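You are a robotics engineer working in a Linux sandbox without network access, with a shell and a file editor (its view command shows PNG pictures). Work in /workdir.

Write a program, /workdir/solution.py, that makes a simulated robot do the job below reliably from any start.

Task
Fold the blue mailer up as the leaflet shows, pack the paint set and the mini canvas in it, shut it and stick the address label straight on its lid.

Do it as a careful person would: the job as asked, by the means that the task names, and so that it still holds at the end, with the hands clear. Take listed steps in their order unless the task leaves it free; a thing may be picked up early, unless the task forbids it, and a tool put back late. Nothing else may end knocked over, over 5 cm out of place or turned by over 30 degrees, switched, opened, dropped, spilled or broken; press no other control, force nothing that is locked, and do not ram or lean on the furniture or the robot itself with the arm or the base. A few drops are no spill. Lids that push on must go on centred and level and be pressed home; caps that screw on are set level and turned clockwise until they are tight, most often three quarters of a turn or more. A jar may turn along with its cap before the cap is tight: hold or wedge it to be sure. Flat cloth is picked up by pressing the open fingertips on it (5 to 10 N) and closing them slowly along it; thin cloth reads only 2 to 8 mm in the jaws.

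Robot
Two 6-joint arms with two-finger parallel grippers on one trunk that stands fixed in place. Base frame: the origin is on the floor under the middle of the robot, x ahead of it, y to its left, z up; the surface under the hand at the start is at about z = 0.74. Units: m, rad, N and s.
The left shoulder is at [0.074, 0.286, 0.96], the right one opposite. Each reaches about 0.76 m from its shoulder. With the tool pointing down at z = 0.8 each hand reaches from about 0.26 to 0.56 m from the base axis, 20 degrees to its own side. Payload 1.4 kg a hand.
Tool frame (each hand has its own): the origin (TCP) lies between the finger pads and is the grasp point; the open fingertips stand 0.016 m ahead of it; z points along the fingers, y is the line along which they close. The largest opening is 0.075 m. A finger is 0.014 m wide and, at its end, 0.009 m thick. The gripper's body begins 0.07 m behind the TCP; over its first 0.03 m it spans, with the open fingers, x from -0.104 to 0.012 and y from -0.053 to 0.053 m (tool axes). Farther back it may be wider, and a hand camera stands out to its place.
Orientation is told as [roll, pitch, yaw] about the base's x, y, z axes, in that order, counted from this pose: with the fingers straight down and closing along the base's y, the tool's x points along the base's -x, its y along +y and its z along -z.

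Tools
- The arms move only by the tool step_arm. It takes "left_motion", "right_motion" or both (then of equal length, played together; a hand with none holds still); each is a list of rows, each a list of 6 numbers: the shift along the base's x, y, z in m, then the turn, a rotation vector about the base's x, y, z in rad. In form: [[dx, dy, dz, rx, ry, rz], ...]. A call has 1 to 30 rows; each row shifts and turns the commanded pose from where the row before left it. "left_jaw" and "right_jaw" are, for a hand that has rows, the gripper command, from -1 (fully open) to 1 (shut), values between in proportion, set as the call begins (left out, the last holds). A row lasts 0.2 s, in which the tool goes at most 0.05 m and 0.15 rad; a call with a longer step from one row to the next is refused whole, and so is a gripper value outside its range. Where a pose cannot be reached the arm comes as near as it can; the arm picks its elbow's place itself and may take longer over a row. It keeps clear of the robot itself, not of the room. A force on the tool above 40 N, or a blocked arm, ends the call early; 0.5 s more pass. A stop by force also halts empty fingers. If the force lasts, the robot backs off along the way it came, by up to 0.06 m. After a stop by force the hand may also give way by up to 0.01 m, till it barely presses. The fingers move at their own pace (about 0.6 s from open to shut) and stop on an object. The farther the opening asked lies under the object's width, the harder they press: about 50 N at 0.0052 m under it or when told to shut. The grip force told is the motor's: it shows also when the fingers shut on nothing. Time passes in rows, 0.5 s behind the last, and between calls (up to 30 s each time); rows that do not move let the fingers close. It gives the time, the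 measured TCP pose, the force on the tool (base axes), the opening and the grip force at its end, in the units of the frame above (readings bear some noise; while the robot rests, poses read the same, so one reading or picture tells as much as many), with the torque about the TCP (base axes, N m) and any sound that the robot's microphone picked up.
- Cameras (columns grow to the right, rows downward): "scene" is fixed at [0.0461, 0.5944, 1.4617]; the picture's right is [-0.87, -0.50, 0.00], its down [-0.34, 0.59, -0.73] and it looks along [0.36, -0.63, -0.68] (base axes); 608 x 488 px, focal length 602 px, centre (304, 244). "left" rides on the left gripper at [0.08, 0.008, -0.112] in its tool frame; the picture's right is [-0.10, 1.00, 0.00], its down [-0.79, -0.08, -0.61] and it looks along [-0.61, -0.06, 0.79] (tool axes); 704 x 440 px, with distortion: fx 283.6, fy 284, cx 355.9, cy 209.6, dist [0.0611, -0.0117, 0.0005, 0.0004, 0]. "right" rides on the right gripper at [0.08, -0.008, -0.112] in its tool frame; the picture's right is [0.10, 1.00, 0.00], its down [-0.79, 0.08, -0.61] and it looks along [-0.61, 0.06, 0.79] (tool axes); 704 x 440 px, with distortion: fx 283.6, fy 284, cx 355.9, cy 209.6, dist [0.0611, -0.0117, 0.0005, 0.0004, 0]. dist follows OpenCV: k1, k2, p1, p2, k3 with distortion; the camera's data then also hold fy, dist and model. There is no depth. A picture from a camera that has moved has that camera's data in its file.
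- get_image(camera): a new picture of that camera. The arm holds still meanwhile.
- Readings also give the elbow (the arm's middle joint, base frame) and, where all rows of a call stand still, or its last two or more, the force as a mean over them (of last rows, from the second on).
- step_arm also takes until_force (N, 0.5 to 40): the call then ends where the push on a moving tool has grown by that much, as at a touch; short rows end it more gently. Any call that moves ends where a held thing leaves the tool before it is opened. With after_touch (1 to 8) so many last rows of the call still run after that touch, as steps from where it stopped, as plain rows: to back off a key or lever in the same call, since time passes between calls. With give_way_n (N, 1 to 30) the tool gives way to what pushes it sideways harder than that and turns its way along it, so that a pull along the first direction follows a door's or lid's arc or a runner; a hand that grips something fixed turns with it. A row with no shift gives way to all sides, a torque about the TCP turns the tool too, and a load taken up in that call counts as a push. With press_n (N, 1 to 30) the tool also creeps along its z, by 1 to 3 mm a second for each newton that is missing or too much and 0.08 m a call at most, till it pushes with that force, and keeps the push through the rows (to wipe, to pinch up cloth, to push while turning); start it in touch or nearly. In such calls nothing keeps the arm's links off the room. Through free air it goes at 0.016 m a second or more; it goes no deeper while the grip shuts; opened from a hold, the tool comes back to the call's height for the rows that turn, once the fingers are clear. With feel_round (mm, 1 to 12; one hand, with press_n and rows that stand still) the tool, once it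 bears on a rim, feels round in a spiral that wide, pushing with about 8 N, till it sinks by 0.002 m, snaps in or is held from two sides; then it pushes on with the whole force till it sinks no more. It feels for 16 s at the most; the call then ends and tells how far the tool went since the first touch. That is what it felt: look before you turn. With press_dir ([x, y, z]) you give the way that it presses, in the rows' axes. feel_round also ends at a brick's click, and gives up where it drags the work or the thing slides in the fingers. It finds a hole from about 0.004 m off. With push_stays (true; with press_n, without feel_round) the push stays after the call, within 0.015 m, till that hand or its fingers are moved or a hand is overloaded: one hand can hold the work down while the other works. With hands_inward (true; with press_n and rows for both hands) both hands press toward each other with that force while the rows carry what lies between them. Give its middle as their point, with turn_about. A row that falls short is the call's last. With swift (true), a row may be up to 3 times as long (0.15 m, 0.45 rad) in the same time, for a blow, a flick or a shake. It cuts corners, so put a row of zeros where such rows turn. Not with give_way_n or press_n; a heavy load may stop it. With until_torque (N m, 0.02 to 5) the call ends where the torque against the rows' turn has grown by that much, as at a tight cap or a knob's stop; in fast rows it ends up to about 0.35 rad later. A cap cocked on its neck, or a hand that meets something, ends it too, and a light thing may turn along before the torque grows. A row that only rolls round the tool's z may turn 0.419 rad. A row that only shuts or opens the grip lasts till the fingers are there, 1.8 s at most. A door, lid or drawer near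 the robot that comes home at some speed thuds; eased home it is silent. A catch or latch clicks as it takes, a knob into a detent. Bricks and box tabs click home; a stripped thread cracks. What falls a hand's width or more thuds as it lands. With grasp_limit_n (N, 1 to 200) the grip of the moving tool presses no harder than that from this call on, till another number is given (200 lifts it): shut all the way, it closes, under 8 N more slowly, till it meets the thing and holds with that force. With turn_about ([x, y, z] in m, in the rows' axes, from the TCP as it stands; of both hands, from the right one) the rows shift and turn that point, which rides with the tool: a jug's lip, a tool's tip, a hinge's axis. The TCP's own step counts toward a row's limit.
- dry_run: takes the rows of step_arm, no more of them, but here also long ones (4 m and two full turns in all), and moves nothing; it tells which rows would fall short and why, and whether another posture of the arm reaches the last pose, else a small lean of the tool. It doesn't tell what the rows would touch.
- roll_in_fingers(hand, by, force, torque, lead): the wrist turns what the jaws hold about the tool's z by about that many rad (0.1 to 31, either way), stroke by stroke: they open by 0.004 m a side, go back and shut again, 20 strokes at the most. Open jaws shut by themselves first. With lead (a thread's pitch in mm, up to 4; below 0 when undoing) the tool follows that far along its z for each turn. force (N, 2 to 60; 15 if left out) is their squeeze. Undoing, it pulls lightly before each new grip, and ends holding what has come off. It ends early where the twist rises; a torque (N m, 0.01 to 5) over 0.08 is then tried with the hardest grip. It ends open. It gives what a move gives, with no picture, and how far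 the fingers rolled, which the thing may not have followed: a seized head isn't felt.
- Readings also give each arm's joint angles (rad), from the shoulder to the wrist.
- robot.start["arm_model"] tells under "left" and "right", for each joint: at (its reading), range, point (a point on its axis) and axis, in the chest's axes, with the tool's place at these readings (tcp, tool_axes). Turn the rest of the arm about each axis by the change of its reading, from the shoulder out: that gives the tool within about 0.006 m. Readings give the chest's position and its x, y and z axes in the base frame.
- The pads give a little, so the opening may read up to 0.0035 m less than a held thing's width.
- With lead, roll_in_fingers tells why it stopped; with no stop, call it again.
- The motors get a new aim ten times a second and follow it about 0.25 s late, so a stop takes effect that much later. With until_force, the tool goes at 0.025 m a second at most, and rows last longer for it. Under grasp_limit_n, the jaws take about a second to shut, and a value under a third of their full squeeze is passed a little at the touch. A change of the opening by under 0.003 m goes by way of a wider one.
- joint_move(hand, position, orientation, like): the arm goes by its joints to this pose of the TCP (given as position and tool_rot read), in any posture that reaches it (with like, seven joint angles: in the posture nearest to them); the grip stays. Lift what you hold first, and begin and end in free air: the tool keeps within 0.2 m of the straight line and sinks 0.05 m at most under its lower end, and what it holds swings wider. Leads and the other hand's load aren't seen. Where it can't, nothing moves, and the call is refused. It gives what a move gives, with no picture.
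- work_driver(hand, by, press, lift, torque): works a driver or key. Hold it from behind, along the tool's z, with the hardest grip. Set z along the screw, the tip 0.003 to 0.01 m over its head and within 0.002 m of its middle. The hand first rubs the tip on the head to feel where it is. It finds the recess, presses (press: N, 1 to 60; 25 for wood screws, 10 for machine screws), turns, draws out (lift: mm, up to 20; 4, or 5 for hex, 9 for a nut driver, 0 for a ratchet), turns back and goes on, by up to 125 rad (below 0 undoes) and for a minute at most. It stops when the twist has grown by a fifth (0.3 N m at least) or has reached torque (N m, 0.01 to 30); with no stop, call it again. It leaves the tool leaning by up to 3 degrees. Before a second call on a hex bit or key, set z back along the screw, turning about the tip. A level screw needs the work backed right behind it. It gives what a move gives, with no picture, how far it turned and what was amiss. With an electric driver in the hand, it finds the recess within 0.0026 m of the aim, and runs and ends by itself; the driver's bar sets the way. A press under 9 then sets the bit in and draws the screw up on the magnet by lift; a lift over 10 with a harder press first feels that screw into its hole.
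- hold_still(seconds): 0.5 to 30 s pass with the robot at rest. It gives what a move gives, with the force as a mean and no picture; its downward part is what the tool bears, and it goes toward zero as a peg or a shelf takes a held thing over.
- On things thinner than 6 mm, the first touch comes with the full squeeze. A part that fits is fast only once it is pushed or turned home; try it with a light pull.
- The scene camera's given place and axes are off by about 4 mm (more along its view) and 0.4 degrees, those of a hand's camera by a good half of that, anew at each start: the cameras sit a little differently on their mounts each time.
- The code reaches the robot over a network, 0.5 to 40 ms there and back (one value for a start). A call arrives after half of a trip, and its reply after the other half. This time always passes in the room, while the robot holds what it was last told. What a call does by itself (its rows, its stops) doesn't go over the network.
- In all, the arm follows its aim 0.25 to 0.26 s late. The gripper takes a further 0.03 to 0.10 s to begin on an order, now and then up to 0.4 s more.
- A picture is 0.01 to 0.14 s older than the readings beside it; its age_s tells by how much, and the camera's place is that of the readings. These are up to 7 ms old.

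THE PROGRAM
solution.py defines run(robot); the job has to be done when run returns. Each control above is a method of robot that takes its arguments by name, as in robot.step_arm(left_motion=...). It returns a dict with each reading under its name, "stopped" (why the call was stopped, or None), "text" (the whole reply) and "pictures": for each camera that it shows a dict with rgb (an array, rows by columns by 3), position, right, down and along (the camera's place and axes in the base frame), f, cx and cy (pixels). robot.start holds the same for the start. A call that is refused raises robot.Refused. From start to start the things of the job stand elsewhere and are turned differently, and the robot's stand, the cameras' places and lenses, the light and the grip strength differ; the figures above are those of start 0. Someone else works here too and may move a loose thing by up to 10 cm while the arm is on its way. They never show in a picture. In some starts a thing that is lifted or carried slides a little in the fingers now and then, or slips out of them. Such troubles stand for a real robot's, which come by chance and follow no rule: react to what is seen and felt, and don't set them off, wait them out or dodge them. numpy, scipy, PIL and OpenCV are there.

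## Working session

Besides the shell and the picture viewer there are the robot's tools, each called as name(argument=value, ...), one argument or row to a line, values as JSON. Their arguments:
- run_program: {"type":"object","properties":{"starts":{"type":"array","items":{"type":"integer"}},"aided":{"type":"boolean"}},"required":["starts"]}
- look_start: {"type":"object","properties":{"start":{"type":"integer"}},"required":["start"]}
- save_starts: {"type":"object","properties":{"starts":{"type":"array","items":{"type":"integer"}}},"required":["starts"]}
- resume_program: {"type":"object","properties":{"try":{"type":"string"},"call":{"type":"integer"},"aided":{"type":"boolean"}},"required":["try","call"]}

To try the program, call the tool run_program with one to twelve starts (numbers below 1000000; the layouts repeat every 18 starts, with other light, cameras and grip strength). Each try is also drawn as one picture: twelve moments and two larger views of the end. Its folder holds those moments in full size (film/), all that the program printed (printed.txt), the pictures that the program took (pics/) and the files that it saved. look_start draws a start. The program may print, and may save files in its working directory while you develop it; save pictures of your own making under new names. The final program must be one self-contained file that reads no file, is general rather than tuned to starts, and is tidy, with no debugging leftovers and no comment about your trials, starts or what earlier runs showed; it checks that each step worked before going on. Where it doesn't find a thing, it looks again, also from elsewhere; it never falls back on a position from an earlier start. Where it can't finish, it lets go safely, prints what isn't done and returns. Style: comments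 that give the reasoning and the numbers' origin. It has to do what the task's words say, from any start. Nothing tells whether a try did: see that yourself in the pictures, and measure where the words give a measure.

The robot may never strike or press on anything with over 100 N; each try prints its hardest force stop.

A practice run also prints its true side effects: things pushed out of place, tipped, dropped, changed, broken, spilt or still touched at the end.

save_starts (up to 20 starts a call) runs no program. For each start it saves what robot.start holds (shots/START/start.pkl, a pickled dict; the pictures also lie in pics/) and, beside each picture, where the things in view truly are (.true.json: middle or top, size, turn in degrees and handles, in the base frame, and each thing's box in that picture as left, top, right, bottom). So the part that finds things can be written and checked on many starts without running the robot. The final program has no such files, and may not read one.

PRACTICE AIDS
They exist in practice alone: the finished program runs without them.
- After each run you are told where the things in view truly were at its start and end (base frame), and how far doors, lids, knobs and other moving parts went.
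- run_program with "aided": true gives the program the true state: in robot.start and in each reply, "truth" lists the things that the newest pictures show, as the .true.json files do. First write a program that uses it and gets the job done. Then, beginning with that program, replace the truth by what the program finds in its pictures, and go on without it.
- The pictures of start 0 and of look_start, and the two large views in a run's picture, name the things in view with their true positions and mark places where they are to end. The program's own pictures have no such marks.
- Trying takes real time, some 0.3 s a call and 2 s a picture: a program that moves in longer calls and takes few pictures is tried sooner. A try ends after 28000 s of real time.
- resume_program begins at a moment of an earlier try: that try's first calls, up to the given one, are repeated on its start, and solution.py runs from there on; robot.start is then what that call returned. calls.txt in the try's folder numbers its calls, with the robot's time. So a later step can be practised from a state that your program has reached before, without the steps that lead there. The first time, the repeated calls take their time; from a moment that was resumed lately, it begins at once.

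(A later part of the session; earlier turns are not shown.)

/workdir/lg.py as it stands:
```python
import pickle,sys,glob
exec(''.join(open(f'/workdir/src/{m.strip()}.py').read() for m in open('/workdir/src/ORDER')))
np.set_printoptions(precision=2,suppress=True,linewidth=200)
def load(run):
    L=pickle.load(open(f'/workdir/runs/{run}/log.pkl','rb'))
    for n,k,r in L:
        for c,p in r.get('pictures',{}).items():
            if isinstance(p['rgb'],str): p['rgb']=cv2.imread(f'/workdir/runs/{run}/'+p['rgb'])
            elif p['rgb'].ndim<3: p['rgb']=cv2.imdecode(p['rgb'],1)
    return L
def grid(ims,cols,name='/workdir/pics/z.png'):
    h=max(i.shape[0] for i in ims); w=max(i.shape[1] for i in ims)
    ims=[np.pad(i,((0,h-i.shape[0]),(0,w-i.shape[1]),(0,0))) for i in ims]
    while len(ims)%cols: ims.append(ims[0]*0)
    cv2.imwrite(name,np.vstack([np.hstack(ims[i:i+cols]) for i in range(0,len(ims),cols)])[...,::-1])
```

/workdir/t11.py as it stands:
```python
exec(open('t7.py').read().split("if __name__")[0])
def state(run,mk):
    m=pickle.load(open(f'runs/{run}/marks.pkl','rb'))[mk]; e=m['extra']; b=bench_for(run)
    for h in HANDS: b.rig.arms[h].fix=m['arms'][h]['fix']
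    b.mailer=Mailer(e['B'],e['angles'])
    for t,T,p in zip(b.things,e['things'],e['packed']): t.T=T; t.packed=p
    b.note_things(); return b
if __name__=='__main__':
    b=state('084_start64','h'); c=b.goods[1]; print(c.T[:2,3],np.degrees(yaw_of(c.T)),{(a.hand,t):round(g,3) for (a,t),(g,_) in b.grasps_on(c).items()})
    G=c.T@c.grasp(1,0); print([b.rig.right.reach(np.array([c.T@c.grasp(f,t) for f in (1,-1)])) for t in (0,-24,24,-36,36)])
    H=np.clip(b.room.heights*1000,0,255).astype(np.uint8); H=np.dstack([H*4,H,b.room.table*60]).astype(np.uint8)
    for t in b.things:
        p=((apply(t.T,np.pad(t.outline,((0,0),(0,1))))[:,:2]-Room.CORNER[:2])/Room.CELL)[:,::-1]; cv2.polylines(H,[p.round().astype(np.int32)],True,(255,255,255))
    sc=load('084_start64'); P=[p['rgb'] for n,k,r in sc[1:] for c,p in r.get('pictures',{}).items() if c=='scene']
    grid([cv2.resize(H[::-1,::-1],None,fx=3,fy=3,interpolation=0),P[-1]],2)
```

```bash
cd /workdir && cat src/pack.py src/things.py
```

```text
class BendTuck(Step):
    """Pinches the tuck flap again and bends it forward, while it keeps the lid down."""
    name = "bend the tuck flap"
    BEND = [(-75, 75), (-92, 110), (-92, 128)]   # lid, tuck flap
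    LET_GO = (-66, 82)
    loose, opening = ["lid", "tuck"], 0.05

    def done(self, m, tries):
        return m.angles["tuck"] > 54

    def states(self, m):
        return [m, m.folded({"lid": self.BEND[0][0], "tuck": 40}), m.folded({"lid": self.BEND[-1][0], "tuck": 90})]

    def duties(self, m):
        slants = [(0, 0)] + list(itertools.product(range(180, 361, 30), (10, 20)))
        return [floor_holds(m, [m], [("floor", u, -22) for u in (-35, 0, 35)], slants, (0, 180)) + rim_holds(m, [m], (-35,))]

    def pinching(self, m, lid, tuck, u, flip, tilt):
        return m.folded({"lid": lid, "tuck": tuck}).grasping("tuck", u, 217, flip, tilt)

    def ways(self, m):
        ways = []
        for how in itertools.product((-25, 25), (1, -1), (0, -15, 15)):
            # The jaws come over the flap nearly upright, and turn it that far as they shut.
            keys = [(m.angles["lid"], max(m.angles["tuck"], 75 - m.slope("lid")))] + self.BEND + [self.LET_GO]
            poses = [self.pinching(m, *key, *how) for key in keys]
            gap = min(m.folded({"lid": lid}).gap(placed(T, upper(SHUT_HAND, 0.01)), ["tuck"]) for T, (lid, _) in zip(poses, keys))
            if gap > 0.004:
                poses = [poses[0] @ pose([0, 0, -0.06])] + poses + [poses[-1] @ pose([0, 0, -0.06])]
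                ways.append(Way(poses, AJAR_HAND, how, max(0, 0.01 - gap) + 1e-4 * abs(how[2])))
        return ways

    def run(self, bench, arm, way, holder, hold):
        rig, m, poses = bench.rig, bench.mailer, list(bench.mailer.T @ way.poses)
        bench.press(holder, hold, 18)
        bench.travel(arm, poses[0], 0.07)
        rig.move({arm: poses[1]}, speed=0.1)
        rig.play({arm: [arm.aim] * 6}, {arm: 0}, grasp_limit_n=200)
        if not 0.001 < arm.opening < 0.007:
            raise Trouble("the jaws missed the tuck flap")
        lid, tuck = self.BEND[-1]
        bent, twist = m.folded({"lid": lid}), crease_moment(0.147, tuck - 15)
        last = arm.loaded(poses[-3], 1.5 * twist / 0.095 * bent.way("lid", 0, 0, -1), bent.at("lid", way.how[0], 203),
                          twist * m.T[:3, 0])
        rig.move({arm: poses[2:-3] + [last]}, speed=0.08)
        rig.wait(10)
        debug_look(bench, arm, "tuck")
        rig.move({arm: poses[-2]}, speed=0.08)
        rig.grip({arm: 0.03})
        rig.move({arm: poses[-1]}, speed=0.15)
        bench.let_go(holder)
        bench.mailer = m.folded({"lid": -60, "tuck": 77})
        bench.look(arm, *self.loose)


class Pack(Step):
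    """Lays a thing lengthwise into the middle of the box, on what is there already."""

    def __init__(self, bench, thing, level):
        self.bench, self.thing, self.name = bench, thing, f"pack the {thing.name}"
        self.place = pose([0, 0.001, CARD + level])

    def done(self, m, tries):
        return self.thing.packed

    def ways(self, m):
        ways = []
        for (arm, tilt), (gap, _) in self.bench.grasps_on(self.thing).items():
            for flip in (1, -1):
                G = self.place @ self.thing.grasp(flip, tilt)
                poses = np.array([shifted(G, 0.075 * EZ), shifted(G, 0.03 * EZ), G])
                shape = hand_shape(2 * self.thing.half[1] + 0.008)
                inside = m.gap(placed(poses, upper(shape, 0.01))).min()
                if inside > -0.001:   # the box gives way to a finger that grazes it
                    ways.append(Way(poses, shape, (flip, tilt), max(0, GOOD - gap) / 2 + 1e-4 * abs(tilt), only=arm))
        return ways

    def run(self, bench, arm, way, *_):
        bench.carry(self.thing, arm, *way.how, bench.mailer.T @ self.place, 0.075)
        bench.look(arm)


class Shut(Step):
    """One finger brings the lid over; with the other it pinches the tuck flap in and takes it past the front wall."""
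    name = "shut the lid"
    loose, opening = ["lid", "tuck"], 0.075
    ON_LID, ON_FLAP = 32, 29   # mm from the flap's crease
    # The lid's slope, the wrist's lean backward, and the finger's distance from the flap's crease. It stays near that
    # crease until the flap points below the other finger, or lid and flap would jam between the two.
    OVER = np.array([(20, 22, 26), (60, 22, 24), (90, 22, 17), (110, 18, 16), (125, 13, 19), (134, 10, 25), (136, 10, ON_LID)])
    # The lid's slope and the flap's angle. From 106 degrees on, the flap's edge passes inside the front wall.
    TUCK = [(137, 98), (138, 118), (148, 118), (158, 116)]

    def __init__(self, afterwards):
        self.afterwards = afterwards

    def done(self, m, tries):
        return m.slope("lid") > 170

    def closing(self, m, slope, tuck=None):
        return m.folded({"back": 90, "lid": slope - 90, "tuck": m.angles["tuck"] if tuck is None else tuck})

    def states(self, m):
        return [m] + [self.closing(m, slope) for slope in (90, 135)] + [self.closing(m, 180, 90)]

    def sequel(self, m):
        # The shut box has nothing left to slide it by.
        return self.afterwards, self.closing(m, 180, 90).folded({("wing", side): 90 for side in (1, -1)})

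    def duties(self, m):
        return [rim_holds(m, self.states(m), (-25, 0, 25))]

    def pushing(self, m, u, flip, tilt, slope, lean, reach, width=0.075):
        """The hand's pose with the rear finger on the lid."""
        m = self.closing(m, slope)
        tip, back = m.at("lid", u, 203 - reach, 0), m.T[:3, :3] @ rot(-math.radians(lean) * EX) @ EY
        # While the lid hangs back, it is its free end that the finger touches.
        tip = tip + max(0, (m.at("lid", u, 204.5, 0) - tip) @ back) * back
        return tool(tip - back * width / 2, -rot(math.radians(tilt) * back) @ cross(m.T[:3, 0], back), flip * back)

    def pinching(self, m, u, flip, tilt, slope, tuck):
        """The hand's pose and opening with the other finger on the flap as well."""
        bent = self.closing(m, slope, tuck)
        chord = (bent.at("lid", u, 203 - self.ON_LID, 0) - bent.at("tuck", u, 203 + self.ON_FLAP, 0)) @ m.T[:3, :3]
        width = np.linalg.norm(chord)
        return self.pushing(m, u, flip, tilt, slope, math.degrees(math.atan2(-chord[2], chord[1])), self.ON_LID, width), width

    def over(self, m):
        first = min(m.slope("lid") - 8, 122)
        return [(first, *(np.interp(first, self.OVER[:, 0], column) for column in self.OVER.T[1:]))] + [
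            key for key in self.OVER if key[0] > first + 5]

    def ways(self, m):
        ways = []
        for how in itertools.product((-25, 0, 25), (1, -1), (0, -15, 15)):
            poses = [self.pushing(m, *how, *key) for key in self.over(m)]
            poses += [self.pinching(m, *how, *key)[0] for key in self.TUCK[1::2]] + [self.pushing(m, *how, 180, 0, self.ON_LID)]
            ways.append(Way([poses[0] @ pose([0, 0, -0.07])] + poses + [shifted(poses[-1], 0.05 * EZ)], OPEN_HAND, how,
                            1e-4 * abs(how[2]) + 4e-5 * abs(how[0])))
        return ways

    def run(self, bench, arm, way, holder, hold):
        rig, m, how = bench.rig, bench.mailer, way.how

        def aim(T, slope, reach=self.ON_LID, down=False, more=0):
            """With the push that the lid's crease asks for."""
            lid = self.closing(m, slope)
            normal = lid.way("lid", 0, 0, 1)
            push = crease_moment(0.157, max(13, slope - 90)) / (0.095 - reach / 1000) * (slope > m.slope("lid"))
            push = (push + more) * (EZ / normal[2] if down else normal)
            return arm.loaded(T, push, lid.at("lid", how[0], 203 - reach, 0))

        bench.press(holder, hold, 18)
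        bench.travel(arm, m.T @ way.poses[0], 0.075)
        rig.move({arm: [aim(self.pushing(m, *how, *key), key[0], key[2]) for key in self.over(m)]}, speed=0.08)
        debug_lid(bench, arm, "over")
        T = self.pushing(m, *how, *self.OVER[-1])
        rig.insist(arm, T)
        debug_lid(bench, arm, "insist")
        # Lid and flap push the soft arm about in ways that are hard to foresee, so each aim takes over the last one's lead.
        for slope, tuck in [(136, None)] + self.TUCK:
            lead, (T, width) = (arm.aim - T)[:3, 3], self.pinching(m, *how, slope, tuck)
            rig.move({arm: shifted(T, lead)}, speed=0.06, jaws={arm: width}, grasp_limit_n=40)
            rig.insist(arm, T)
            debug_lid(bench, arm, "tuck", slope, tuck, round(width * 1000), (tip_of(arm.now()) - tip_of(T)) @ m.T[:3, :3] * 1000)
        for slope, opening in ((161, width + 0.012), (165, 0.075)):
            T = self.pushing(m, *how, slope, -8, self.ON_LID, opening)
            rig.move({arm: aim(T, slope, down=True)}, speed=0.06, jaws={arm: opening})
            debug_lid(bench, arm, "open")
        home = self.pushing(m, *how, 181, 0, self.ON_LID)
        for more in (4, 10):
            rig.move({arm: aim(home, 181, more=more)}, speed=0.05)
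            debug_lid(bench, arm, "home", more)
        # Held shut for a while, the lid's crease gives up a part of its spring.
        rig.wait(15)
        rig.move({arm: [home, m.T @ way.poses[-1]]}, speed=0.1)
        debug_lid(bench, arm, "free")
        bench.let_go(holder)
        bench.mailer = self.sequel(m)[1]
        bench.look(arm, *self.loose, thorough=True)


class StickLabel(Step):
    """Peels the label off its feeder by its free end and lays it on the lid, where the other hand pins it."""
    name = "stick the label on"
    SPOT = np.array([0.018, 0.0015, HEIGHT / 1000])   # as the leaflet draws it
    PINCH, EDGE = -0.024, -0.014   # along the label: the fingertips, and the feeder's edge, where it bends
    # While it is laid, the fingertips' height and how far they fall back, so that the far end stays where it lands.
    LAY = [(0.075, -0.018), (0.05, -0.018), (0.034, -0.016), (0.02, -0.008), (0.009, -0.002), (0.003, 0)]

    def __init__(self, bench, turn):
        self.bench, self.label, self.place = bench, bench.label, pose(self.SPOT, rot(math.radians(turn) * EZ))

    def done(self, m, tries):
        return self.label.packed

    def pinching(self, aside, bend, flip):
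        """In the label's frame: the hand comes from one side by some degrees and bends the end up by some more."""
        R = rot(-math.radians(bend) * EX)
        return tool(self.EDGE * EY + R @ ((self.PINCH - self.EDGE) * EY), R @ rot(math.radians(aside) * EZ) @ EY, flip * R @ EZ)

    def picks(self):
        """For each arm and angle of the hand on the label: the clearance and the grasp."""
        bench, found = self.bench, {}
        bench.note_things(without=self.label)
        for arm, aside, flip, bend in itertools.product(bench.arms, (0, 20, -20, 40, -40), (1, -1), (30, 40, 50, 60)):
            G = shifted(self.label.T, self.label.height * EZ) @ self.pinching(aside, bend, flip)
            way = Way([G @ pose([0, 0, -0.03]), G, shifted(G, 0.08 * EZ)], AJAR_HAND, None)
            gap = min(way.clearance(arm, np.eye(4)[None], bench.room, True)[0], 2 * GOOD) - 5e-5 * bend
            feeder = box_distance(placed(G, upper(AJAR_HAND, 0.02))[:, :3], *self.label.box()).min()
            if feeder > 0.008 and gap > found.get((arm, aside, flip), (0.002,))[0]:
                found[arm, aside, flip] = (gap, G)
        bench.note_things()
        return found

    def duties(self, m):
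        spot = apply(self.place, 0.012 * EY)
        slants = [(0, 0)] + list(itertools.product(math.degrees(yaw_of(self.place)) + np.arange(0, 181, 45), (15, 30)))
        keys = list(itertools.product([None], slants, range(0, 360, 45)))
        return [clear_holds(m, [m], keys, [standing_on(spot, m.leaning(*slant, facing)) for _, slant, facing in keys], 0.05)]

    def ways(self, m):
        ways = []
        for ((arm, aside, flip), (gap, _)), bend in itertools.product(self.picks().items(), (35, 50)):
            G = self.pinching(aside, bend, flip)
            poses = [self.place @ shifted(G, (up + 0.005 * (bend < 40)) * EZ - back * EY) for up, back in self.LAY]
            away = shifted(poses[-1], -0.035 * self.place[:3, 1] + 0.004 * EZ)
            if m.gap(placed(poses[-1], upper(SHUT_HAND, 0.025))) > 0.002:
                ways.append(Way(poses + [away, shifted(away, 0.05 * EZ)], SHUT_HAND, (aside, flip, bend),
                                max(0, GOOD - gap) / 2 + 5e-5 * abs(aside), only=arm, shared=[slice(-3, None)]))
        return ways

    def run(self, bench, arm, way, holder, hold):
        rig, label, poses = bench.rig, self.label, list(bench.mailer.T @ way.poses)
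        bench.park(holder)
        G = self.picks()[(arm, *way.how[:2])][1]
        bench.note_things(without=label)
        bench.travel(arm, shifted(G @ pose([0, 0, -0.03]), 0.03 * EZ), 0.036)
        G = bench.confirm(label, arm) @ G
        rig.move({arm: [G @ pose([0, 0, -0.03]), G]}, speed=0.05)
        rig.play({arm: [arm.aim] * 6}, {arm: 0}, grasp_limit_n=20)
        out = -label.T[:3, 1]
        rig.move({arm: [shifted(G, way * out + up * EZ) for way, up in ((0.005, 0.015), (-0.005, 0.04), (-0.01, 0.08))]},
                 speed=0.04)
        arm.load = np.array([[0, 0, 0.035, 0.01], [0, 0, 0.06, 0.015]])
        bench.travel(arm, poses[0])
        arm.load = arm.load[:0]
        label_note(bench, arm, 'above')
        rig.move({arm: poses[1:-2]}, speed=0.04)
        label_note(bench, arm, 'laid')
        bench.press(holder, hold, 9, first=False)
        label_note(bench, arm, 'pinned')
        rig.move({arm: shifted(arm.aim, 0.003 * EZ)}, jaws={arm: 0.008})
        rig.move({arm: poses[-2]}, speed=0.02)
        label_note(bench, arm, 'back')
        rig.move({arm: poses[-1]}, speed=0.1)
        bench.let_go(holder)
        label_note(bench, arm, 'free')
        label.packed = True
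        bench.look(holder)


class SmoothLabel(Step):
    """Dabs the label down all over."""
    name = "press the label down"

    def done(self, m, tries):
        return tries > 0

    def ways(self, m):
        return [Way([with_tip(StickLabel.SPOT + [0, v, up], m.leaning(0, 0, facing))
                     for v, up in ((0, 0.05), (-0.03, 0), (0.03, 0))], OPEN_HAND, facing) for facing in (90, 270)]

    def run(self, bench, arm, way, *_):
        rig, (above, first, last) = bench.rig, bench.mailer.T @ way.poses
        bench.travel(arm, above, 0.034)
        for width, shares in ((0.034, np.linspace(0.05, 0.95, 5)), (0.01, np.linspace(0.95, 0.05, 5))):
            dabs = [between(first, last, share) for share in shares]
            rig.move({arm: [P for T in dabs for P in (shifted(T, 0.008 * EZ), shifted(T, -0.002 * EZ),
                                                      *[arm.loaded(T, -6 * EZ)] * 3, shifted(T, 0.008 * EZ))]},
                     speed=0.05, jaws={arm: width})
        rig.move({arm: above}, speed=0.15)
        label_note(bench, arm, 'smooth')
        bench.look(arm)


class Thing:
    """A loose thing, known by the colour and the size (m) of its top."""

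    def __init__(self, name, colour, length, width, height):
        self.name, self.colour, self.height = name, colour, height
        self.half = np.array([length, width, height]) / 2
        self.outline = np.array(box_corners(-1, 1, -1, 1)) * self.half[:2]
        self.T = None   # on the table under its middle
        self.packed = self.moved_aside = False

    def box(self):
        return shifted(self.T, self.height / 2 * EZ), self.half

    def grasp(self, flip, tilt):
        """The tool pose across its width, in its own frame; the fingertips stay 4 mm above what it lies on."""
        axes = rot((flip < 0) * np.pi * EZ) @ DOWN @ rot(math.radians(tilt) * EY)
        return with_tip([0, 0, 0.004 + 0.006 * abs(math.sin(math.radians(tilt)))], axes)

    def layers(self):
        """Outlines on its top, each with what its colours count for it."""
        return [(self.outline, {self.colour: 1, "wood": -1, "card": -0.5})]

    def silhouette(self, camera):
        return 1 - camera.shows("wood") - camera.shows("card") - camera.hidden

    def find(self, cameras, near=None, within=0.0):
        """Looks for it all over the table, or within some distance of a pose and at its level. Tells if it is there."""
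        cell, corner, shape, level = 0.004, np.array([0.1, -0.66]), (170, 290), TABLE
        if near is not None:
            corner, shape, level = near[:2, 3] - within - 0.07, (round(2 * (within + 0.07) / cell),) * 2, near[2, 3]
        layers = []
        for outline, colours in self.layers():
            votes = (sum(weight * camera.shows(colour) for colour, weight in colours.items()) for camera in cameras)
            layers.append((outline, mosaic(cameras, votes, cell, corner, shape, level + self.height)))
        T, quality = match_outlines(layers, cell, corner, 3, 6)
        debug('   quality', self.name, float(quality))
        if quality > 0.4:
            self.T = self.refined(cameras, shifted(T, (level - TABLE) * EZ))
        return quality > 0.4

    def refined(self, cameras, T):
        """The pose near T at which its rim best fits its silhouette in the nearest pictures."""
        rim, normals = edge_points(self.outline, 0.003)
        views = []
        for camera in sorted(cameras, key=lambda c: np.linalg.norm(c.T[:3, 3] - T[:3, 3])):
            # Where a side is turned to the camera, its lower edge is the rim.
            facing = dot(apply(inv(T), camera.T[:3, 3]) - rim, normals) > 0
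            points = rim + (self.height - 2 * self.half[2] * facing)[:, None] * EZ
            pixels = camera.project(apply(T, points + np.array([-0.008, 0.008])[:, None, None] * normals))
            seen = (camera.inside(pixels) & (sample(camera.hidden, pixels) == 0)).all(0)
            if seen.mean() > 0.6 and len(views) < 6:
                views.append((camera, cv2.GaussianBlur(self.silhouette(camera), (0, 0), 1), points[seen], normals[seen]))

        def moved(x):
            return T @ pose([x[0], x[1], 0], rot(x[2] / self.half[0] * EZ))

        def misfit(x, depths):
            return sum((np.sign(depths) @ sample(image, camera.project(apply(moved(x), points + depths[:, None, None] * out)))).sum()
                       for camera, image, points, out in views)

        x = np.zeros(3)
        for reach in (0.006, 0.002):
            x = optimize.minimize(misfit, x, (np.linspace(-reach, reach, 6),), "Nelder-Mead", options={
                "initial_simplex": x + reach * np.eye(4, 3), "xatol": 1e-4, "fatol": 1.0}).x
        return moved(x)


class Label(Thing):
    """The label, which sticks out over the front edge of its dark feeder; its y runs toward the feeder."""
    BEHIND, FEEDER = 0.0475, np.array([0.06, 0.059, 0.0375])   # the feeder's middle from the label's; its half sizes

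    def __init__(self):
        super().__init__("label", "white", 0.054, 0.07, 0)
        self.height = 2 * self.FEEDER[2]

    def box(self):
        return self.T @ pose([0, self.BEHIND, self.height / 2]), self.FEEDER

    def layers(self):
        x, y, _ = self.FEEDER
        top = box_corners(-x, x, self.BEHIND - y, self.BEHIND + y)
        notch = self.outline[[0, 3, 2, 1]].clip([-1, self.BEHIND - y], 1)
        return [(self.outline, {"white": 1, "dark": -1, "wood": -1, "card": -1}),
                (np.vstack([top[:1], notch, top[1:]]), {"dark": 1, "white": -1, "wood": -1, "card": -1})]

    def silhouette(self, camera):
        return camera.shows("white")


def loose_things():
    return Thing("paint set", "orange", 0.11, 0.038, 0.018), Thing("canvas", "white", 0.076, 0.051, 0.017), Label()
```

```bash
cd /workdir && export OMP_NUM_THREADS=1 OPENBLAS_NUM_THREADS=1 && sed -i '1s/.*/exec(open("t11.py").read().rsplit("if __name"+"__",1)[0])/' t16.py && cat sv.py | head -40 && cat rp.py | head -30; timeout 500 python3 t16.py
```

```text
exec(open('st.py').read())
def survey(run):
    Lg=load(run); blank,Ts,fix,truth=pickle.load(open(f'runs/{run}/survey.pkl','rb'))
    views=[Camera(p) for n,k,r in Lg[1:] for c,p in r.get('pictures',{}).items()][:len(Ts)]
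    for c,(T,h) in zip(views,Ts): c.T=T; c.hand=h
    return blank,views,truth
exec(open('lg.py').read())
import time,os
def debug(*a): pass
class Replay:
    class Refused(Exception): pass
    def __init__(s,run,lazy=True):
        s.run=run; s.L=pickle.load(open(f'/workdir/runs/{run}/log.pkl','rb')); s.start=s.L[0][2]; s.i=0
    def reply(s,i):
        r=dict(s.L[i][2])
        if 'pictures' in r: r['pictures']={c:dict(p,rgb=cv2.imread(f'/workdir/runs/{s.run}/'+p['rgb']) if isinstance(p['rgb'],str) else p['rgb']) for c,p in r['pictures'].items()}
        return r
    def __getattr__(s,name):
        def g(**k):
            s.i+=1; assert s.L[s.i][0]==name,(s.i,name,s.L[s.i][0]); return s.reply(s.i)
        return g
def surveyed(run):
    f=f'/tmp/sv_{run}.pkl'
    b=Bench(Rig(Replay(run))); blank,views=calibrate(b); return b,blank,viewsTraceback (most recent call last):
  File "/workdir/t16.py", line 11, in <module>
    b=last(run); m=b.mailer; print(run,m.T[:2,3],{k:round(v) for k,v in m.angles.items() if v})
  File "/workdir/t16.py", line 3, in last
    M=pickle.load(open(f'runs/{run}/marks.pkl','rb')); b=state(run,list(M)[-1]); k=pickle.load(open(f'runs/{run}/looks.pkl','rb'))[1:][i]; b.mailer=Mailer(*k['after']); return b
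                                                         ~~~~~^^^^^^^^^^^^^^^^^
  File "<string>", line 3, in state
  File "<string>", line 14, in bench_for
  File "<string>", line 1691, in __init__
AttributeError: 'FakeRig' object has no attribute 'scene'
```

```bash
cd /workdir && cat src/sight.py src/mailer.py
```

```text
NAMES = list(PANELS)
PARENTS = [NAMES.index(parent or "floor") for parent, *_ in PANELS.values()]
HINGES = np.array([np.pad(np.c_[K, -K @ at], ((0, 1), (0, 0))) for _, at, way, _ in PANELS.values()
                   for K in [np.cross(np.eye(3), cross(way, EZ))]])
HULLS = [np.c_[outline[ConvexHull(outline).vertices], [(CARD / 2, 0)] * len(SIDES[name][0])]
         for name, (*_, outline) in PANELS.items()]
# How far each kind of crease may be folded when no hand touches it (degrees).
RANGES = {"front": (0, 130), "back": (0, 130), "lid": (-100, 105), "tuck": (-10, 130), "wing": (0, 130),
          "front ear": (-60, 125), "back ear": (-60, 125), "outer": (0, 96), "top": (0, 105), "inner": (0, 105),
          "floor": (0, 0)}
LIMITS = np.array([RANGES[name if isinstance(name, str) else name[0]] for name in NAMES], float).T


def edge_marks():
    """Points 6 mm apart round the panels, with the way along the edge, their panel and their crease (0 if cut)."""
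    marks = []
    for k, (name, (*_, outline)) in enumerate(PANELS.items()):
        for point, normal in zip(*edge_points(outline, 0.006, 0.007)) if name[0] != "top" else ():
            on = [j for j, (other, (parent, at, way, _)) in enumerate(PANELS.items())
                  if j and name in (other, parent) and abs((point - at) @ way) < 0.002]
            marks.append((np.r_[point[:2], CARD / 2, 1], np.r_[cross(EZ, normal), 0], k, max(on, default=0)))
    return map(np.array, zip(*marks))


MARKS, MARK_WAYS, MARK_PANEL, MARK_CREASE = edge_marks()


def state_of(m):
    """The mailer as numbers: x and y (mm), its turn and the angle of each crease (degrees)."""
    return np.r_[1000 * m.T[:2, 3], math.degrees(yaw_of(m.T)), [m.angles[name] for name in NAMES]]


def mailer_of(state):
    return Mailer(on_table(*state[:2] / 1000, math.radians(state[2])), dict(zip(NAMES, state[3:].tolist())))


def floors_of(states):
    floors = np.tile(pose(TABLE * EZ), (len(states), 1, 1))
    floors[:, :3, :3] = Rotation.from_rotvec(states[:, 2:3] * EZ, degrees=True).as_matrix()
    floors[:, :2, 3] = states[:, :2] / 1000
    return floors


def frames_of(states):
    """Mailer.frame for all panels of many states at once."""
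    turn = np.radians(states[:, 3:, None, None])
    frames = np.eye(4) + np.sin(turn) * HINGES + (1 - np.cos(turn)) * (HINGES @ HINGES)
    for k, parent in enumerate(PARENTS):
        frames[:, k] = frames[:, parent] @ frames[:, k] if k else floors_of(states)
    return frames


def marks_seen(eye, focal, states, rays=np.zeros((0, 3))):
    """The marks of some states as seen from a point: their places, ways and weights; and which rays meet a panel."""
    frames = frames_of(states)
    own = frames[:, MARK_PANEL, :3]
    points, normals = np.einsum("hnij,nj->hni", own, MARKS) - eye, own[..., 2]
    # The blue ends at the edge of the nearer face; the cut is brown.
    face = -np.sign(dot(points, normals))[..., None]
    points, ways = points + face * CARD / 2 * normals, face * np.einsum("hnij,nj->hni", own, MARK_WAYS)
    tested = np.float32(np.concatenate([points, np.broadcast_to(rays, (len(points), *rays.shape))], 1).swapaxes(1, 2))
    behind = np.zeros(tested.shape[::2], bool)
    for F, hull in zip(frames.swapaxes(0, 1), HULLS):
        corners = placed(F, hull)[..., :3] - eye
        depth = dot(corners[:, :1], F[:, None, :3, 2])
        planes = np.concatenate([F[:, None, :3, 2], np.cross(corners, np.roll(corners, -1, 1))], 1)
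        sides = np.float32(np.sign(depth)[..., None] * planes) @ tested
        behind |= (sides[:, 0] > np.abs(depth) + 0.001) & (sides[:, 1:].min(1) > 0)
    # Both panels have marks on a crease, which shows only when it is folded.
    weights = np.where(MARK_CREASE > 0, np.clip((np.abs(states[:, 3 + MARK_CREASE]) - 15) / 40, 0, 0.5), 1)
    weights *= ~behind[:, :len(MARKS)] * np.sqrt(1 - dot(points, ways) ** 2 / dot(points, points))
    # A panel that is seen from its edge shows no blue: at 0.05 m across, it has to span some pixels.
    weights *= np.minimum(1, 0.05 * focal / 6 * np.abs(dot(points, normals)) / dot(points, points))
    return points + eye, ways, weights, behind[:, len(MARKS):]


def image_edges(image, low, high):
    """The edges' pixels, and for each the direction in which the image falls."""
    gx, gy = (cv2.Sobel(image, cv2.CV_32F, dx, 1 - dx) / 8 for dx in (1, 0))
    on = cv2.Canny(np.int16(1000 * gx), np.int16(1000 * gy), 1000 * low, 1000 * high, L2gradient=True) > 0
    return on, np.arctan2(-gy, -gx)


class Sight:
    """What one picture says about the mailer: where edges run that face each way, and where card or table shows."""
    WAYS = 16

    def __init__(self, camera, near):
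        self.camera, self.calibrated = camera, camera.T
        self.nudge(np.zeros(6))
        card = cv2.GaussianBlur(np.clip((camera.blue - 0.14) / 0.16, 0, 1), (0, 0), 1.0)
        free = cv2.dilate(camera.hidden, np.ones((5, 5))) == 0
        rim, outward = image_edges(card, 0.06, 0.12)
        # Where card lies before card, only its shade changes, and it may do so either way.
        shade = np.log(camera.rgb[..., 2] + np.float32(12))
        fold, darker = image_edges(cv2.GaussianBlur(shade, (0, 0), 1.2) - 0.8 * cv2.GaussianBlur(shade, (0, 0), 3), 0.012, 0.018)
        fold &= free & (cv2.erode(card, np.ones((3, 3))) > 0.9)
        ways = np.float32(np.arange(self.WAYS) * 2 * np.pi / self.WAYS)
        edges = [rim & free & (np.cos(outward - way) > 0.92) for way in ways]
        edges += [fold & (np.abs(np.cos(darker - way)) > 0.92) for way in ways[:self.WAYS // 2]]
        self.distance = np.minimum([cv2.distanceTransform(np.uint8(~on), cv2.DIST_L2, 3) for on in edges], 999)
        evidence = card_evidence(camera)
        # Grey may be a part of the robot that hides the card, so nothing is expected there.
        self.known = np.pad((cv2.blur(np.abs(evidence), (7, 7)) > 0.3)[2:-2, 2:-2], 2) & free
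        depth = np.linalg.norm(near - self.eye)
        pixels = np.moveaxis(np.indices(card.shape)[::-1], 0, -1)
        step = max(2, round(0.009 * camera.f[0] / depth))
        pixels = pixels[::step, ::step][evidence[::step, ::step] != 0]
        rays = camera.rays(pixels) if len(pixels) else np.zeros((0, 3))
        wanted = np.linalg.norm(np.cross(rays, near - self.eye), axis=1) < 0.27 * np.linalg.norm(rays, axis=1)
        self.rays, self.votes = 5 * rays[wanted] @ camera.T[:3, :3], evidence[pixels[wanted, 1], pixels[wanted, 0]]

    def nudge(self, step):
        """Sets the camera off from its calibrated pose by a shift and a turn (base axes)."""
        self.step, self.eye = step, self.calibrated[:3, 3] + step[:3]
        self.camera.T = pose(self.eye, rot(step[3:]) @ self.calibrated[:3, :3])

    def expects(self, states):
        """The marks of some states, and how much more card than table their panels cover."""
        *marks, covered = marks_seen(self.eye, self.camera.f[0], states, self.rays @ self.camera.T[:3, :3].T)
        return *marks, covered @ self.votes

    def projected(self, points, ways):
        """The marks' pixels, the directions out of their panels there, and the pixels to a millimetre."""
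        pixels = self.camera.project(points)
        along = self.camera.project(points + 0.001 * ways) - pixels
        depth = (points - self.eye) @ self.camera.T[:3, 2]
        return pixels, np.arctan2(along[..., 0], -along[..., 1]), 0.001 * self.camera.f[0] / np.maximum(depth, 0.03)

    def looked_up(self, pixels, outward):
        """For each pixel the distance to an edge that faces its way, and whether the picture tells anything there."""
        column, row = (np.clip(pixels[..., k] + 0.5, 0, self.known.shape[1 - k] - 1).astype(int) for k in (0, 1))
        way = np.round(outward * self.WAYS / (2 * np.pi)).astype(int) % self.WAYS
        return self.distance[way, row, column], self.distance[self.WAYS + way % (self.WAYS // 2), row, column], self.known[row, column]

    def matches(self, points, ways, slack):
        """How well each mark lies on an edge, give or take slack (mm), from 0 to 1, and whether it could be seen."""
        pixels, outward, scale = self.projected(points, ways)
        rim, fold, known = self.looked_up(pixels, outward)
        rim, fold = (np.exp(-0.5 * distance ** 2 / (1 + (slack * scale) ** 2)) for distance in (rim, fold))
        return known * np.maximum(rim, 0.7 * fold), known

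    def partners(self, state, reach):
        """The marks that have an edge within reach (mm): which they are, their faces, its pixel, the way to it."""
        points, ways, weights, _ = (a[0] for a in self.expects(state[None]))
        pixels, outward, scale = self.projected(points, ways)
        normals = np.c_[np.cos(outward), np.sin(outward)]
        steps = np.linspace(-1, 1, 25) * (1.5 + reach * scale[:, None])
        rim, fold, known = self.looked_up(pixels[:, None] + steps[..., None] * normals[:, None], outward[:, None])
        distance = np.minimum(rim, fold + 0.4)
        best = np.arange(len(steps)), (distance + 0.15 * np.abs(steps)).argmin(1)
        ok = (weights > 0.2) & known[best] & (distance[best] < 1.5)
        local = np.einsum("nij,nj->ni", np.linalg.inv(frames_of(state[None])[0])[MARK_PANEL], np.c_[points, np.ones(len(points))])
        # The errors go together along an edge, so each mark counts little: as if it were 2 mm or 1.5 pixels off.
        weighted = normals * (weights / np.hypot(1.5, 2 * scale))[:, None]
        return MARK_PANEL[ok], local[ok], (pixels + steps[best][:, None] * normals)[ok], weighted[ok]


class Fit:
    """The mailer's state that best explains some pictures, from what was expected and which creases were worked on."""
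    MISS = 0.35   # what a mark without an edge costs, against 1 for one that has it
    # How far a hand's camera and the fixed one are off their calibrated poses (m, rad), from fits on many pictures.
    PLAY = np.repeat([(0.002, 0.007), (0.001, 0.0012)], 3, 1)

    def __init__(self, sights, expected, loose, wide=False):
        self.sights, self.expected = sights, state_of(expected)
        self.loose = np.array([name in loose for name in NAMES])
        self.state, self.lead = self.expected.copy(), np.full(len(NAMES), np.inf)
        for sight in sights:
            sight.nudge(np.zeros(6))
        if wide:
            self.place(16, 10, 9, 10)
        self.place(7 if wide else 11, 3, 3, 1)
        self.refine()
        for _ in range(3 if wide else 2):
            for group in GROUPS:
                if (self.loose | self.amiss())[group].any():
                    self.scan(group)
            self.refine()
            if not self.amiss().any():
                break
        self.mailer, self.score = mailer_of(self.state), self.scores(self.state[None], 2.5)[0]
        # Right fits miss about a third as many marks as they find, wrong ones more than they find.
        self.misfit = (self.missed.sum() + 20) / (self.found.sum() + 1)

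    def amiss(self):
        """The panels whose edges are mostly not where they should be."""
        return self.missed > 4 + self.found

    def open_questions(self):
        """The panels of which another picture is wanted."""
        unsure = self.amiss() | (self.lead < 5)
        unsure[0] = self.misfit > 0.65 or (self.error[:3] > [2.2, 2.2, 0.6]).any()
        return [name for name, wanted in zip(NAMES, unsure) if wanted]

    def scores(self, states, slack):
        out = []
        for part in np.array_split(states, len(states) // 40 + 1):
            score = 0
            for sight in self.sights:
                points, ways, weights, covered = sight.expects(part)
                match, known = sight.matches(points, ways, slack)
                score = score + dot(weights, match - self.MISS * known) + 0.5 * covered
            out.append(score - 1e4 * np.maximum(0, TABLE - 0.008 - points[..., 2].min(1)))
        return np.concatenate(out)

    def place(self, shift, shifts, turn, turns):
        """Tries the mailer, folded as it is, so many steps (mm) and turns (degrees) to each side."""
        moves = np.array(list(itertools.product(*[shift * np.arange(-shifts, shifts + 1)] * 2, turn * np.arange(-turns, turns + 1))))
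        floors = floors_of(self.state[:3] + moves) @ inv(floors_of(self.state[None])[0])
        score, trust = -2 * np.log1p(dot(moves, moves) / 100), np.where(self.loose, 0.4, 1)
        for k, parent in enumerate(PARENTS):
            trust[k] = min(trust[k], trust[parent])
        for sight in self.sights:
            points, ways, weights, _ = (a[0] for a in sight.expects(self.state[None]))
            some, weights = np.flatnonzero(weights > 0.4)[::3], weights * trust[MARK_PANEL]
            for part in np.array_split(np.arange(len(moves)), len(moves) // 500 + 1):
                turned = floors[part, :3, :3].swapaxes(1, 2)
                match, known = sight.matches(points[some] @ turned + floors[part, None, :3, 3], ways[some] @ turned, shift / 2)
                score[part] += 3 * (match - self.MISS * known) @ weights[some]
        self.state[:3] += moves[score.argmax()]

    def scan(self, group):
        """Tries all angles of a crease, or of two that move each other."""
        axes = [np.r_[self.state[3 + k], np.arange(LIMITS[0, k], LIMITS[1, k], 5 if len(group) == 1 else 9)] for k in group[:2]]
        if len(group) == 3:
            axes[1] = np.r_[self.state[3 + np.array(group[1:])].sum(), np.arange(0, 200, 9)]
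        angles = np.array(list(itertools.product(*axes)))
        if len(group) == 3:
            # The strip on top of a side wall is too narrow to tell its two creases apart; they about share the bend.
            angles = np.c_[angles[:, 0], angles[:, 1:] * [0.52, 0.48]]
            angles[0] = self.state[3 + np.array(group)]
            # Unless the outer wall is up and holds it, the inner one springs back.
            angles = angles[(angles[:, 0] > 70) | (angles[:, 1:].sum(1) < 135)]
        states = np.tile(self.state, (len(angles), 1))
        states[:, 3 + np.array(group)] = angles
        change = np.where(self.loose[group], 0.1, 1) * (angles - self.expected[3 + np.array(group)])
        score = self.scores(states, 2.5 if len(group) == 1 else 4) - 3.5 * np.log1p(dot(change, change) / 50)
        self.state = states[score.argmax()]
        others = np.abs(np.cumsum(angles - angles[score.argmax()], 1)).max(1) > 20
        self.lead[group] = score.max() - score[others].max()

    def refine(self):
        """Fits all numbers at once, and lets each camera move by what its calibration leaves open."""
        start, size = self.state.copy(), len(self.state)
        spread = np.r_[10, 10, 3, np.where(self.loose, 12, np.where(start[3:] % 90 == 0, 1, 4))]
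        spread = np.concatenate([spread] + [self.PLAY[int(sight.camera.arm is None)] for sight in self.sights])
        z = np.r_[0 * start, np.ravel([sight.step for sight in self.sights])] / spread
        for reach in (7, 4, 2.5):
            tried = (z + np.r_[np.zeros((1, len(z))), 0.01 * np.eye(len(z))]) * spread
            frames, errors = frames_of(start + tried[:, :size]), []
            for k, sight in enumerate(self.sights):
                sight.nudge(tried[0, size + 6 * k:size + 6 * k + 6])
                panel, local, pixels, normals = sight.partners(start + tried[0, :size], reach)
                points = np.einsum("hnij,nj->hni", frames[:, panel, :3], local) - sight.eye
                shift, turn = np.split((tried - tried[0])[:, None, size + 6 * k:size + 6 * k + 6], 2, -1)
                errors.append(dot(sight.camera.project(sight.eye + points - shift - np.cross(turn, points)) - pixels, normals))
            errors = np.concatenate(errors, 1)
            e, J, change = errors[0], (errors[1:] - errors[0]).T / 0.01, 0 * z
            for scale in np.array([0.3, 0.2, 0.15, 0.15]) * reach:
                weighted = J.T / (1 + ((e + J @ change) / scale) ** 2)
                information = weighted @ J + np.eye(len(z))
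                change = -np.linalg.solve(information, weighted @ e + z)
            z += change
        self.state = start + (z * spread)[:size]
        self.state[3:] = np.clip(self.state[3:], *LIMITS)
        for side in (1, -1):
            # Walls that lie this close together can't be told from locked ones.
            wall = 3 + np.array([NAMES.index((part, side)) for part in ("outer", "top", "inner")])
            if self.state[wall[0]] > 82 and self.state[wall].sum() > 250:
                self.state[wall] = 90
        self.error = (np.sqrt(np.diag(np.linalg.inv(information))) * spread)[:size]
        self.found, self.missed = np.zeros((2, len(NAMES)))
        for sight, step in zip(self.sights, (z * spread)[size:].reshape(-1, 6)):
            sight.nudge(step)
            points, ways, weights, _ = sight.expects(self.state[None])
            match, known = sight.matches(points, ways, 2.5)
            self.found += np.bincount(MARK_PANEL, (weights * match)[0], len(NAMES))
            self.missed += np.bincount(MARK_PANEL, (weights * (known - match))[0], len(NAMES))


# The creases in the order in which they move each other.
GROUPS = [[NAMES.index(name) for name in group] for group in [["back", "lid"], ["front"], ["tuck"]] + [
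    [(part, side) for part in parts] for parts in (("outer", "top", "inner"), ["wing"], ["front ear"], ["back ear"]) for side in (1, -1)]]


def make_panels():
    """name: (parent, a point on the crease, the way from the crease into the panel, outline), on the flat blank (m).

    The sizes were measured on pictures of the blank. A name's second part is the side: 1 right, -1 left.
    """
    tuck = [(73.6, 203), (73.7, 235), (71, 243), (66.3, 249.3), (59.6, 253.5), (52, 255.3)]
    front = [(85, -49), (85, -108.2), (10, -108.2), (7, -101)]
    table = {"floor": (None, (0, 0), (0, 1), box_corners(-88.4, 88.4, -49, 49)),
             "front": ("floor", (0, -49), (0, -1), [(-u, v) for u, v in front] + [(0, -98)] + front[::-1]),
             "back": ("floor", (0, 49), (0, 1), box_corners(-85, 85, 49, 108.2)),
             "lid": ("back", (0, 108.2), (0, 1), box_corners(-78.5, 78.5, 108.2, 203)),
             "tuck": ("lid", (0, 203), (0, 1), tuck + [(-u, v) for u, v in tuck[::-1]])}
    ear = [(85, 52), (128, 52), (131, 55), (131, 89.8), (105.6, 104.4), (85, 105.6)]
    wing = [(77, 109.5), (90, 113.2), (103, 121.2), (116, 134.3), (128, 150), (128, 177.4), (77, 196)]
    for s in (1, -1):
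        sides = {"front ear": ("front", 85, [(u, -v) for u, v in ear[::-1]]),
                 "back ear": ("back", 85, ear),
                 "wing": ("lid", 77, wing),
                 "outer": ("floor", 88.4, box_corners(88.4, 147.3, -50.3, 50.3)),
                 "top": (("outer", s), 147.3, box_corners(147.3, 154.1, -46, 46)),
                 "inner": (("top", s), 154.1, [(154.1, -46), (212, -43), (212, 43), (154.1, 46)])}
        for name, (parent, crease, outline) in sides.items():
            table[name, s] = (parent, (s * crease, 0), (s, 0), [(s * u, v) for u, v in outline[::s]])
    return {name: (parent, np.array([*at, 500 * CARD]) / 1000, np.array([*way, 0.0]), np.array(outline) / 1000)
            for name, (parent, at, way, outline) in table.items()}


def hull_sides(outline):
    corners = outline[ConvexHull(outline).vertices]
    along = np.roll(corners, -1, 0) - corners
    normals = np.c_[along[:, 1], -along[:, 0]] / np.linalg.norm(along, axis=1)[:, None]
    return normals, dot(normals, corners)


def along_outline(outline, step):
    points = [np.linspace(a, b, int(np.linalg.norm(b - a) / step) + 1, endpoint=False)
              for a, b in zip(outline, np.roll(outline, -1, 0))]
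    return np.pad(np.vstack(points), ((0, 0), (0, 1)), constant_values=CARD / 2)


HEIGHT = 62   # mm, of the side walls
PANELS = make_panels()
SIDES = {name: hull_sides(panel[3]) for name, panel in PANELS.items()}
EDGES = {name: along_outline(panel[3], 0.025) for name, panel in PANELS.items()}


class Mailer:
    """Where the floor lies and how far each crease is folded (degrees; 0 flat, 90 as in the shut box)."""

    def __init__(self, T, angles=None):
        self.T = T
        self.angles = {name: 0.0 for name in PANELS} | (angles or {})
        self.frames = {"floor": T}

    def folded(self, angles):
        return Mailer(self.T, self.angles | angles)

    def moved(self, T):
        return Mailer(on_table(*T[:2, 3], yaw_of(T)), self.angles)

    def own(self):
        """The same in its own frame."""
        return Mailer(np.eye(4), self.angles)

    def frame(self, name):
        """The pose that takes a panel's points from the flat blank to where they are now."""
        if name not in self.frames:
            parent, at, way, _ = PANELS[name]
            self.frames[name] = self.frame(parent) @ turn_about(at, cross(way, EZ), math.radians(self.angles[name]))
        return self.frames[name]

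    def slope(self, name):
        """A panel's angle with those of the parallel creases before it."""
        parent, _, way, _ = PANELS[name]
        return self.angles[name] + (self.slope(parent) if parent != "floor" and way @ PANELS[parent][2] > 0 else 0)

    def locked(self, side):
        return self.slope(("inner", side)) > 263

    def at(self, name, u, v, w=1.5):
        """A point given in mm on the flat blank; w is 0 on the outer face and 3 on the inner."""
        return apply(self.frame(name), np.array([u, v, w]) / 1000)

    def way(self, name, u, v, w):
        return self.frame(name)[:3, :3] @ unit([u, v, w])

    def crease(self, name, along=0):
        """A frame on a panel's crease, fixed to its parent: x outward, y along the crease, z to the inner face."""
        parent, at, way, outline = PANELS[name]
        side = cross(EZ, way)
        return self.frame(parent) @ pose(at + along / 1000 * np.abs(side), np.c_[way, side, EZ])

    def gap(self, balls, skip=()):
        """The distance between some balls and the panels; a little short off their corners."""
        gaps = []
        for name in PANELS:
            if name not in skip:
                p = apply(inv(self.frame(name)), balls[..., :3])
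                normals, offsets = SIDES[name]
                beside = np.maximum((p[..., :2] @ normals.T - offsets).max(-1), 0)
                gaps.append((np.hypot(beside, p[..., 2] - CARD / 2) - CARD / 2 - balls[..., 3]).min(-1))
        return np.min(gaps, 0)

    def rims(self):
        """Points along the edges of all panels, as balls."""
        points = np.vstack([apply(self.frame(name), EDGES[name]) for name in PANELS])
        return np.c_[points, np.zeros(len(points))]

    def touching(self, name, u, v, axes, face=-1, level=False):
        """The tool pose with the shut fingers at (u, v) and just on a panel's outer (-1) or inner (1) face."""
        F = self.frame(name)
        T = with_tip(self.at(name, u, v, 1.5 + 1.5 * face), axes)
        p = apply(inv(F) @ T, FINGER_EDGES)
        outline = PANELS[name][3]
        over = ((p[:, :2] >= outline.min(0)) & (p[:, :2] <= outline.max(0))).all(1)
        depth = (CARD / 2 - face * (p[over, 2] - CARD / 2)).max()
        away = F[:3, 2] * [1, 1, not level]
        return shifted(T, face * depth * away / (away @ away))

    def grasping(self, name, u, v, flip, tilt=0):
        """The tool pose with the jaws across a panel, coming over its free edge, tilted in the panel's plane."""
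        F = self.frame(name)[:3, :3]
        return tool(self.at(name, u, v), -F @ rot(math.radians(tilt) * EZ) @ PANELS[name][2], flip * F[:, 2])

    def leaning(self, toward, lean, facing):
        """Tool axes: the fingers' flat side faces one way, then the wrist leans toward another (degrees from u)."""
        axis = rot(math.radians(toward) * EZ) @ EY
        return self.T[:3, :3] @ rot(math.radians(lean) * axis) @ rot(math.radians(facing - 180) * EZ) @ DOWN


def crease_moment(length, angle, most=0):
    """What a crease pushes back with (N m) at this angle, when it has been folded that far or to most before."""
    # Measured: the card keeps 0.565 of every degree beyond 13, and springs with 3 N m a radian and metre.
    return 3.0 * length * math.radians(angle - 0.565 * max(0, max(angle, most) - 13))
```

```bash
cd /workdir && export OMP_NUM_THREADS=1 OPENBLAS_NUM_THREADS=1 && cat st.py; cat lg.py | head -20
```

```text
exec(open('lg.py').read()); exec(open('x.py').read())
start=pickle.load(open('shots/10/start.pkl','rb'))
class FakeRig: pass
rig=FakeRig(); L,R=rig.left,rig.right=Arm(start,'left'),Arm(start,'right'); rig.arms={'left':L,'right':R}
import pickle,sys,glob
exec(''.join(open(f'/workdir/src/{m.strip()}.py').read() for m in open('/workdir/src/ORDER')))
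np.set_printoptions(precision=2,suppress=True,linewidth=200)
def load(run):
    L=pickle.load(open(f'/workdir/runs/{run}/log.pkl','rb'))
    for n,k,r in L:
        for c,p in r.get('pictures',{}).items():
            if isinstance(p['rgb'],str): p['rgb']=cv2.imread(f'/workdir/runs/{run}/'+p['rgb'])
            elif p['rgb'].ndim<3: p['rgb']=cv2.imdecode(p['rgb'],1)
    return L
def grid(ims,cols,name='/workdir/pics/z.png'):
    h=max(i.shape[0] for i in ims); w=max(i.shape[1] for i in ims)
    ims=[np.pad(i,((0,h-i.shape[0]),(0,w-i.shape[1]),(0,0))) for i in ims]
    while len(ims)%cols: ims.append(ims[0]*0)
    cv2.imwrite(name,np.vstack([np.hstack(ims[i:i+cols]) for i in range(0,len(ims),cols)])[...,::-1])
```

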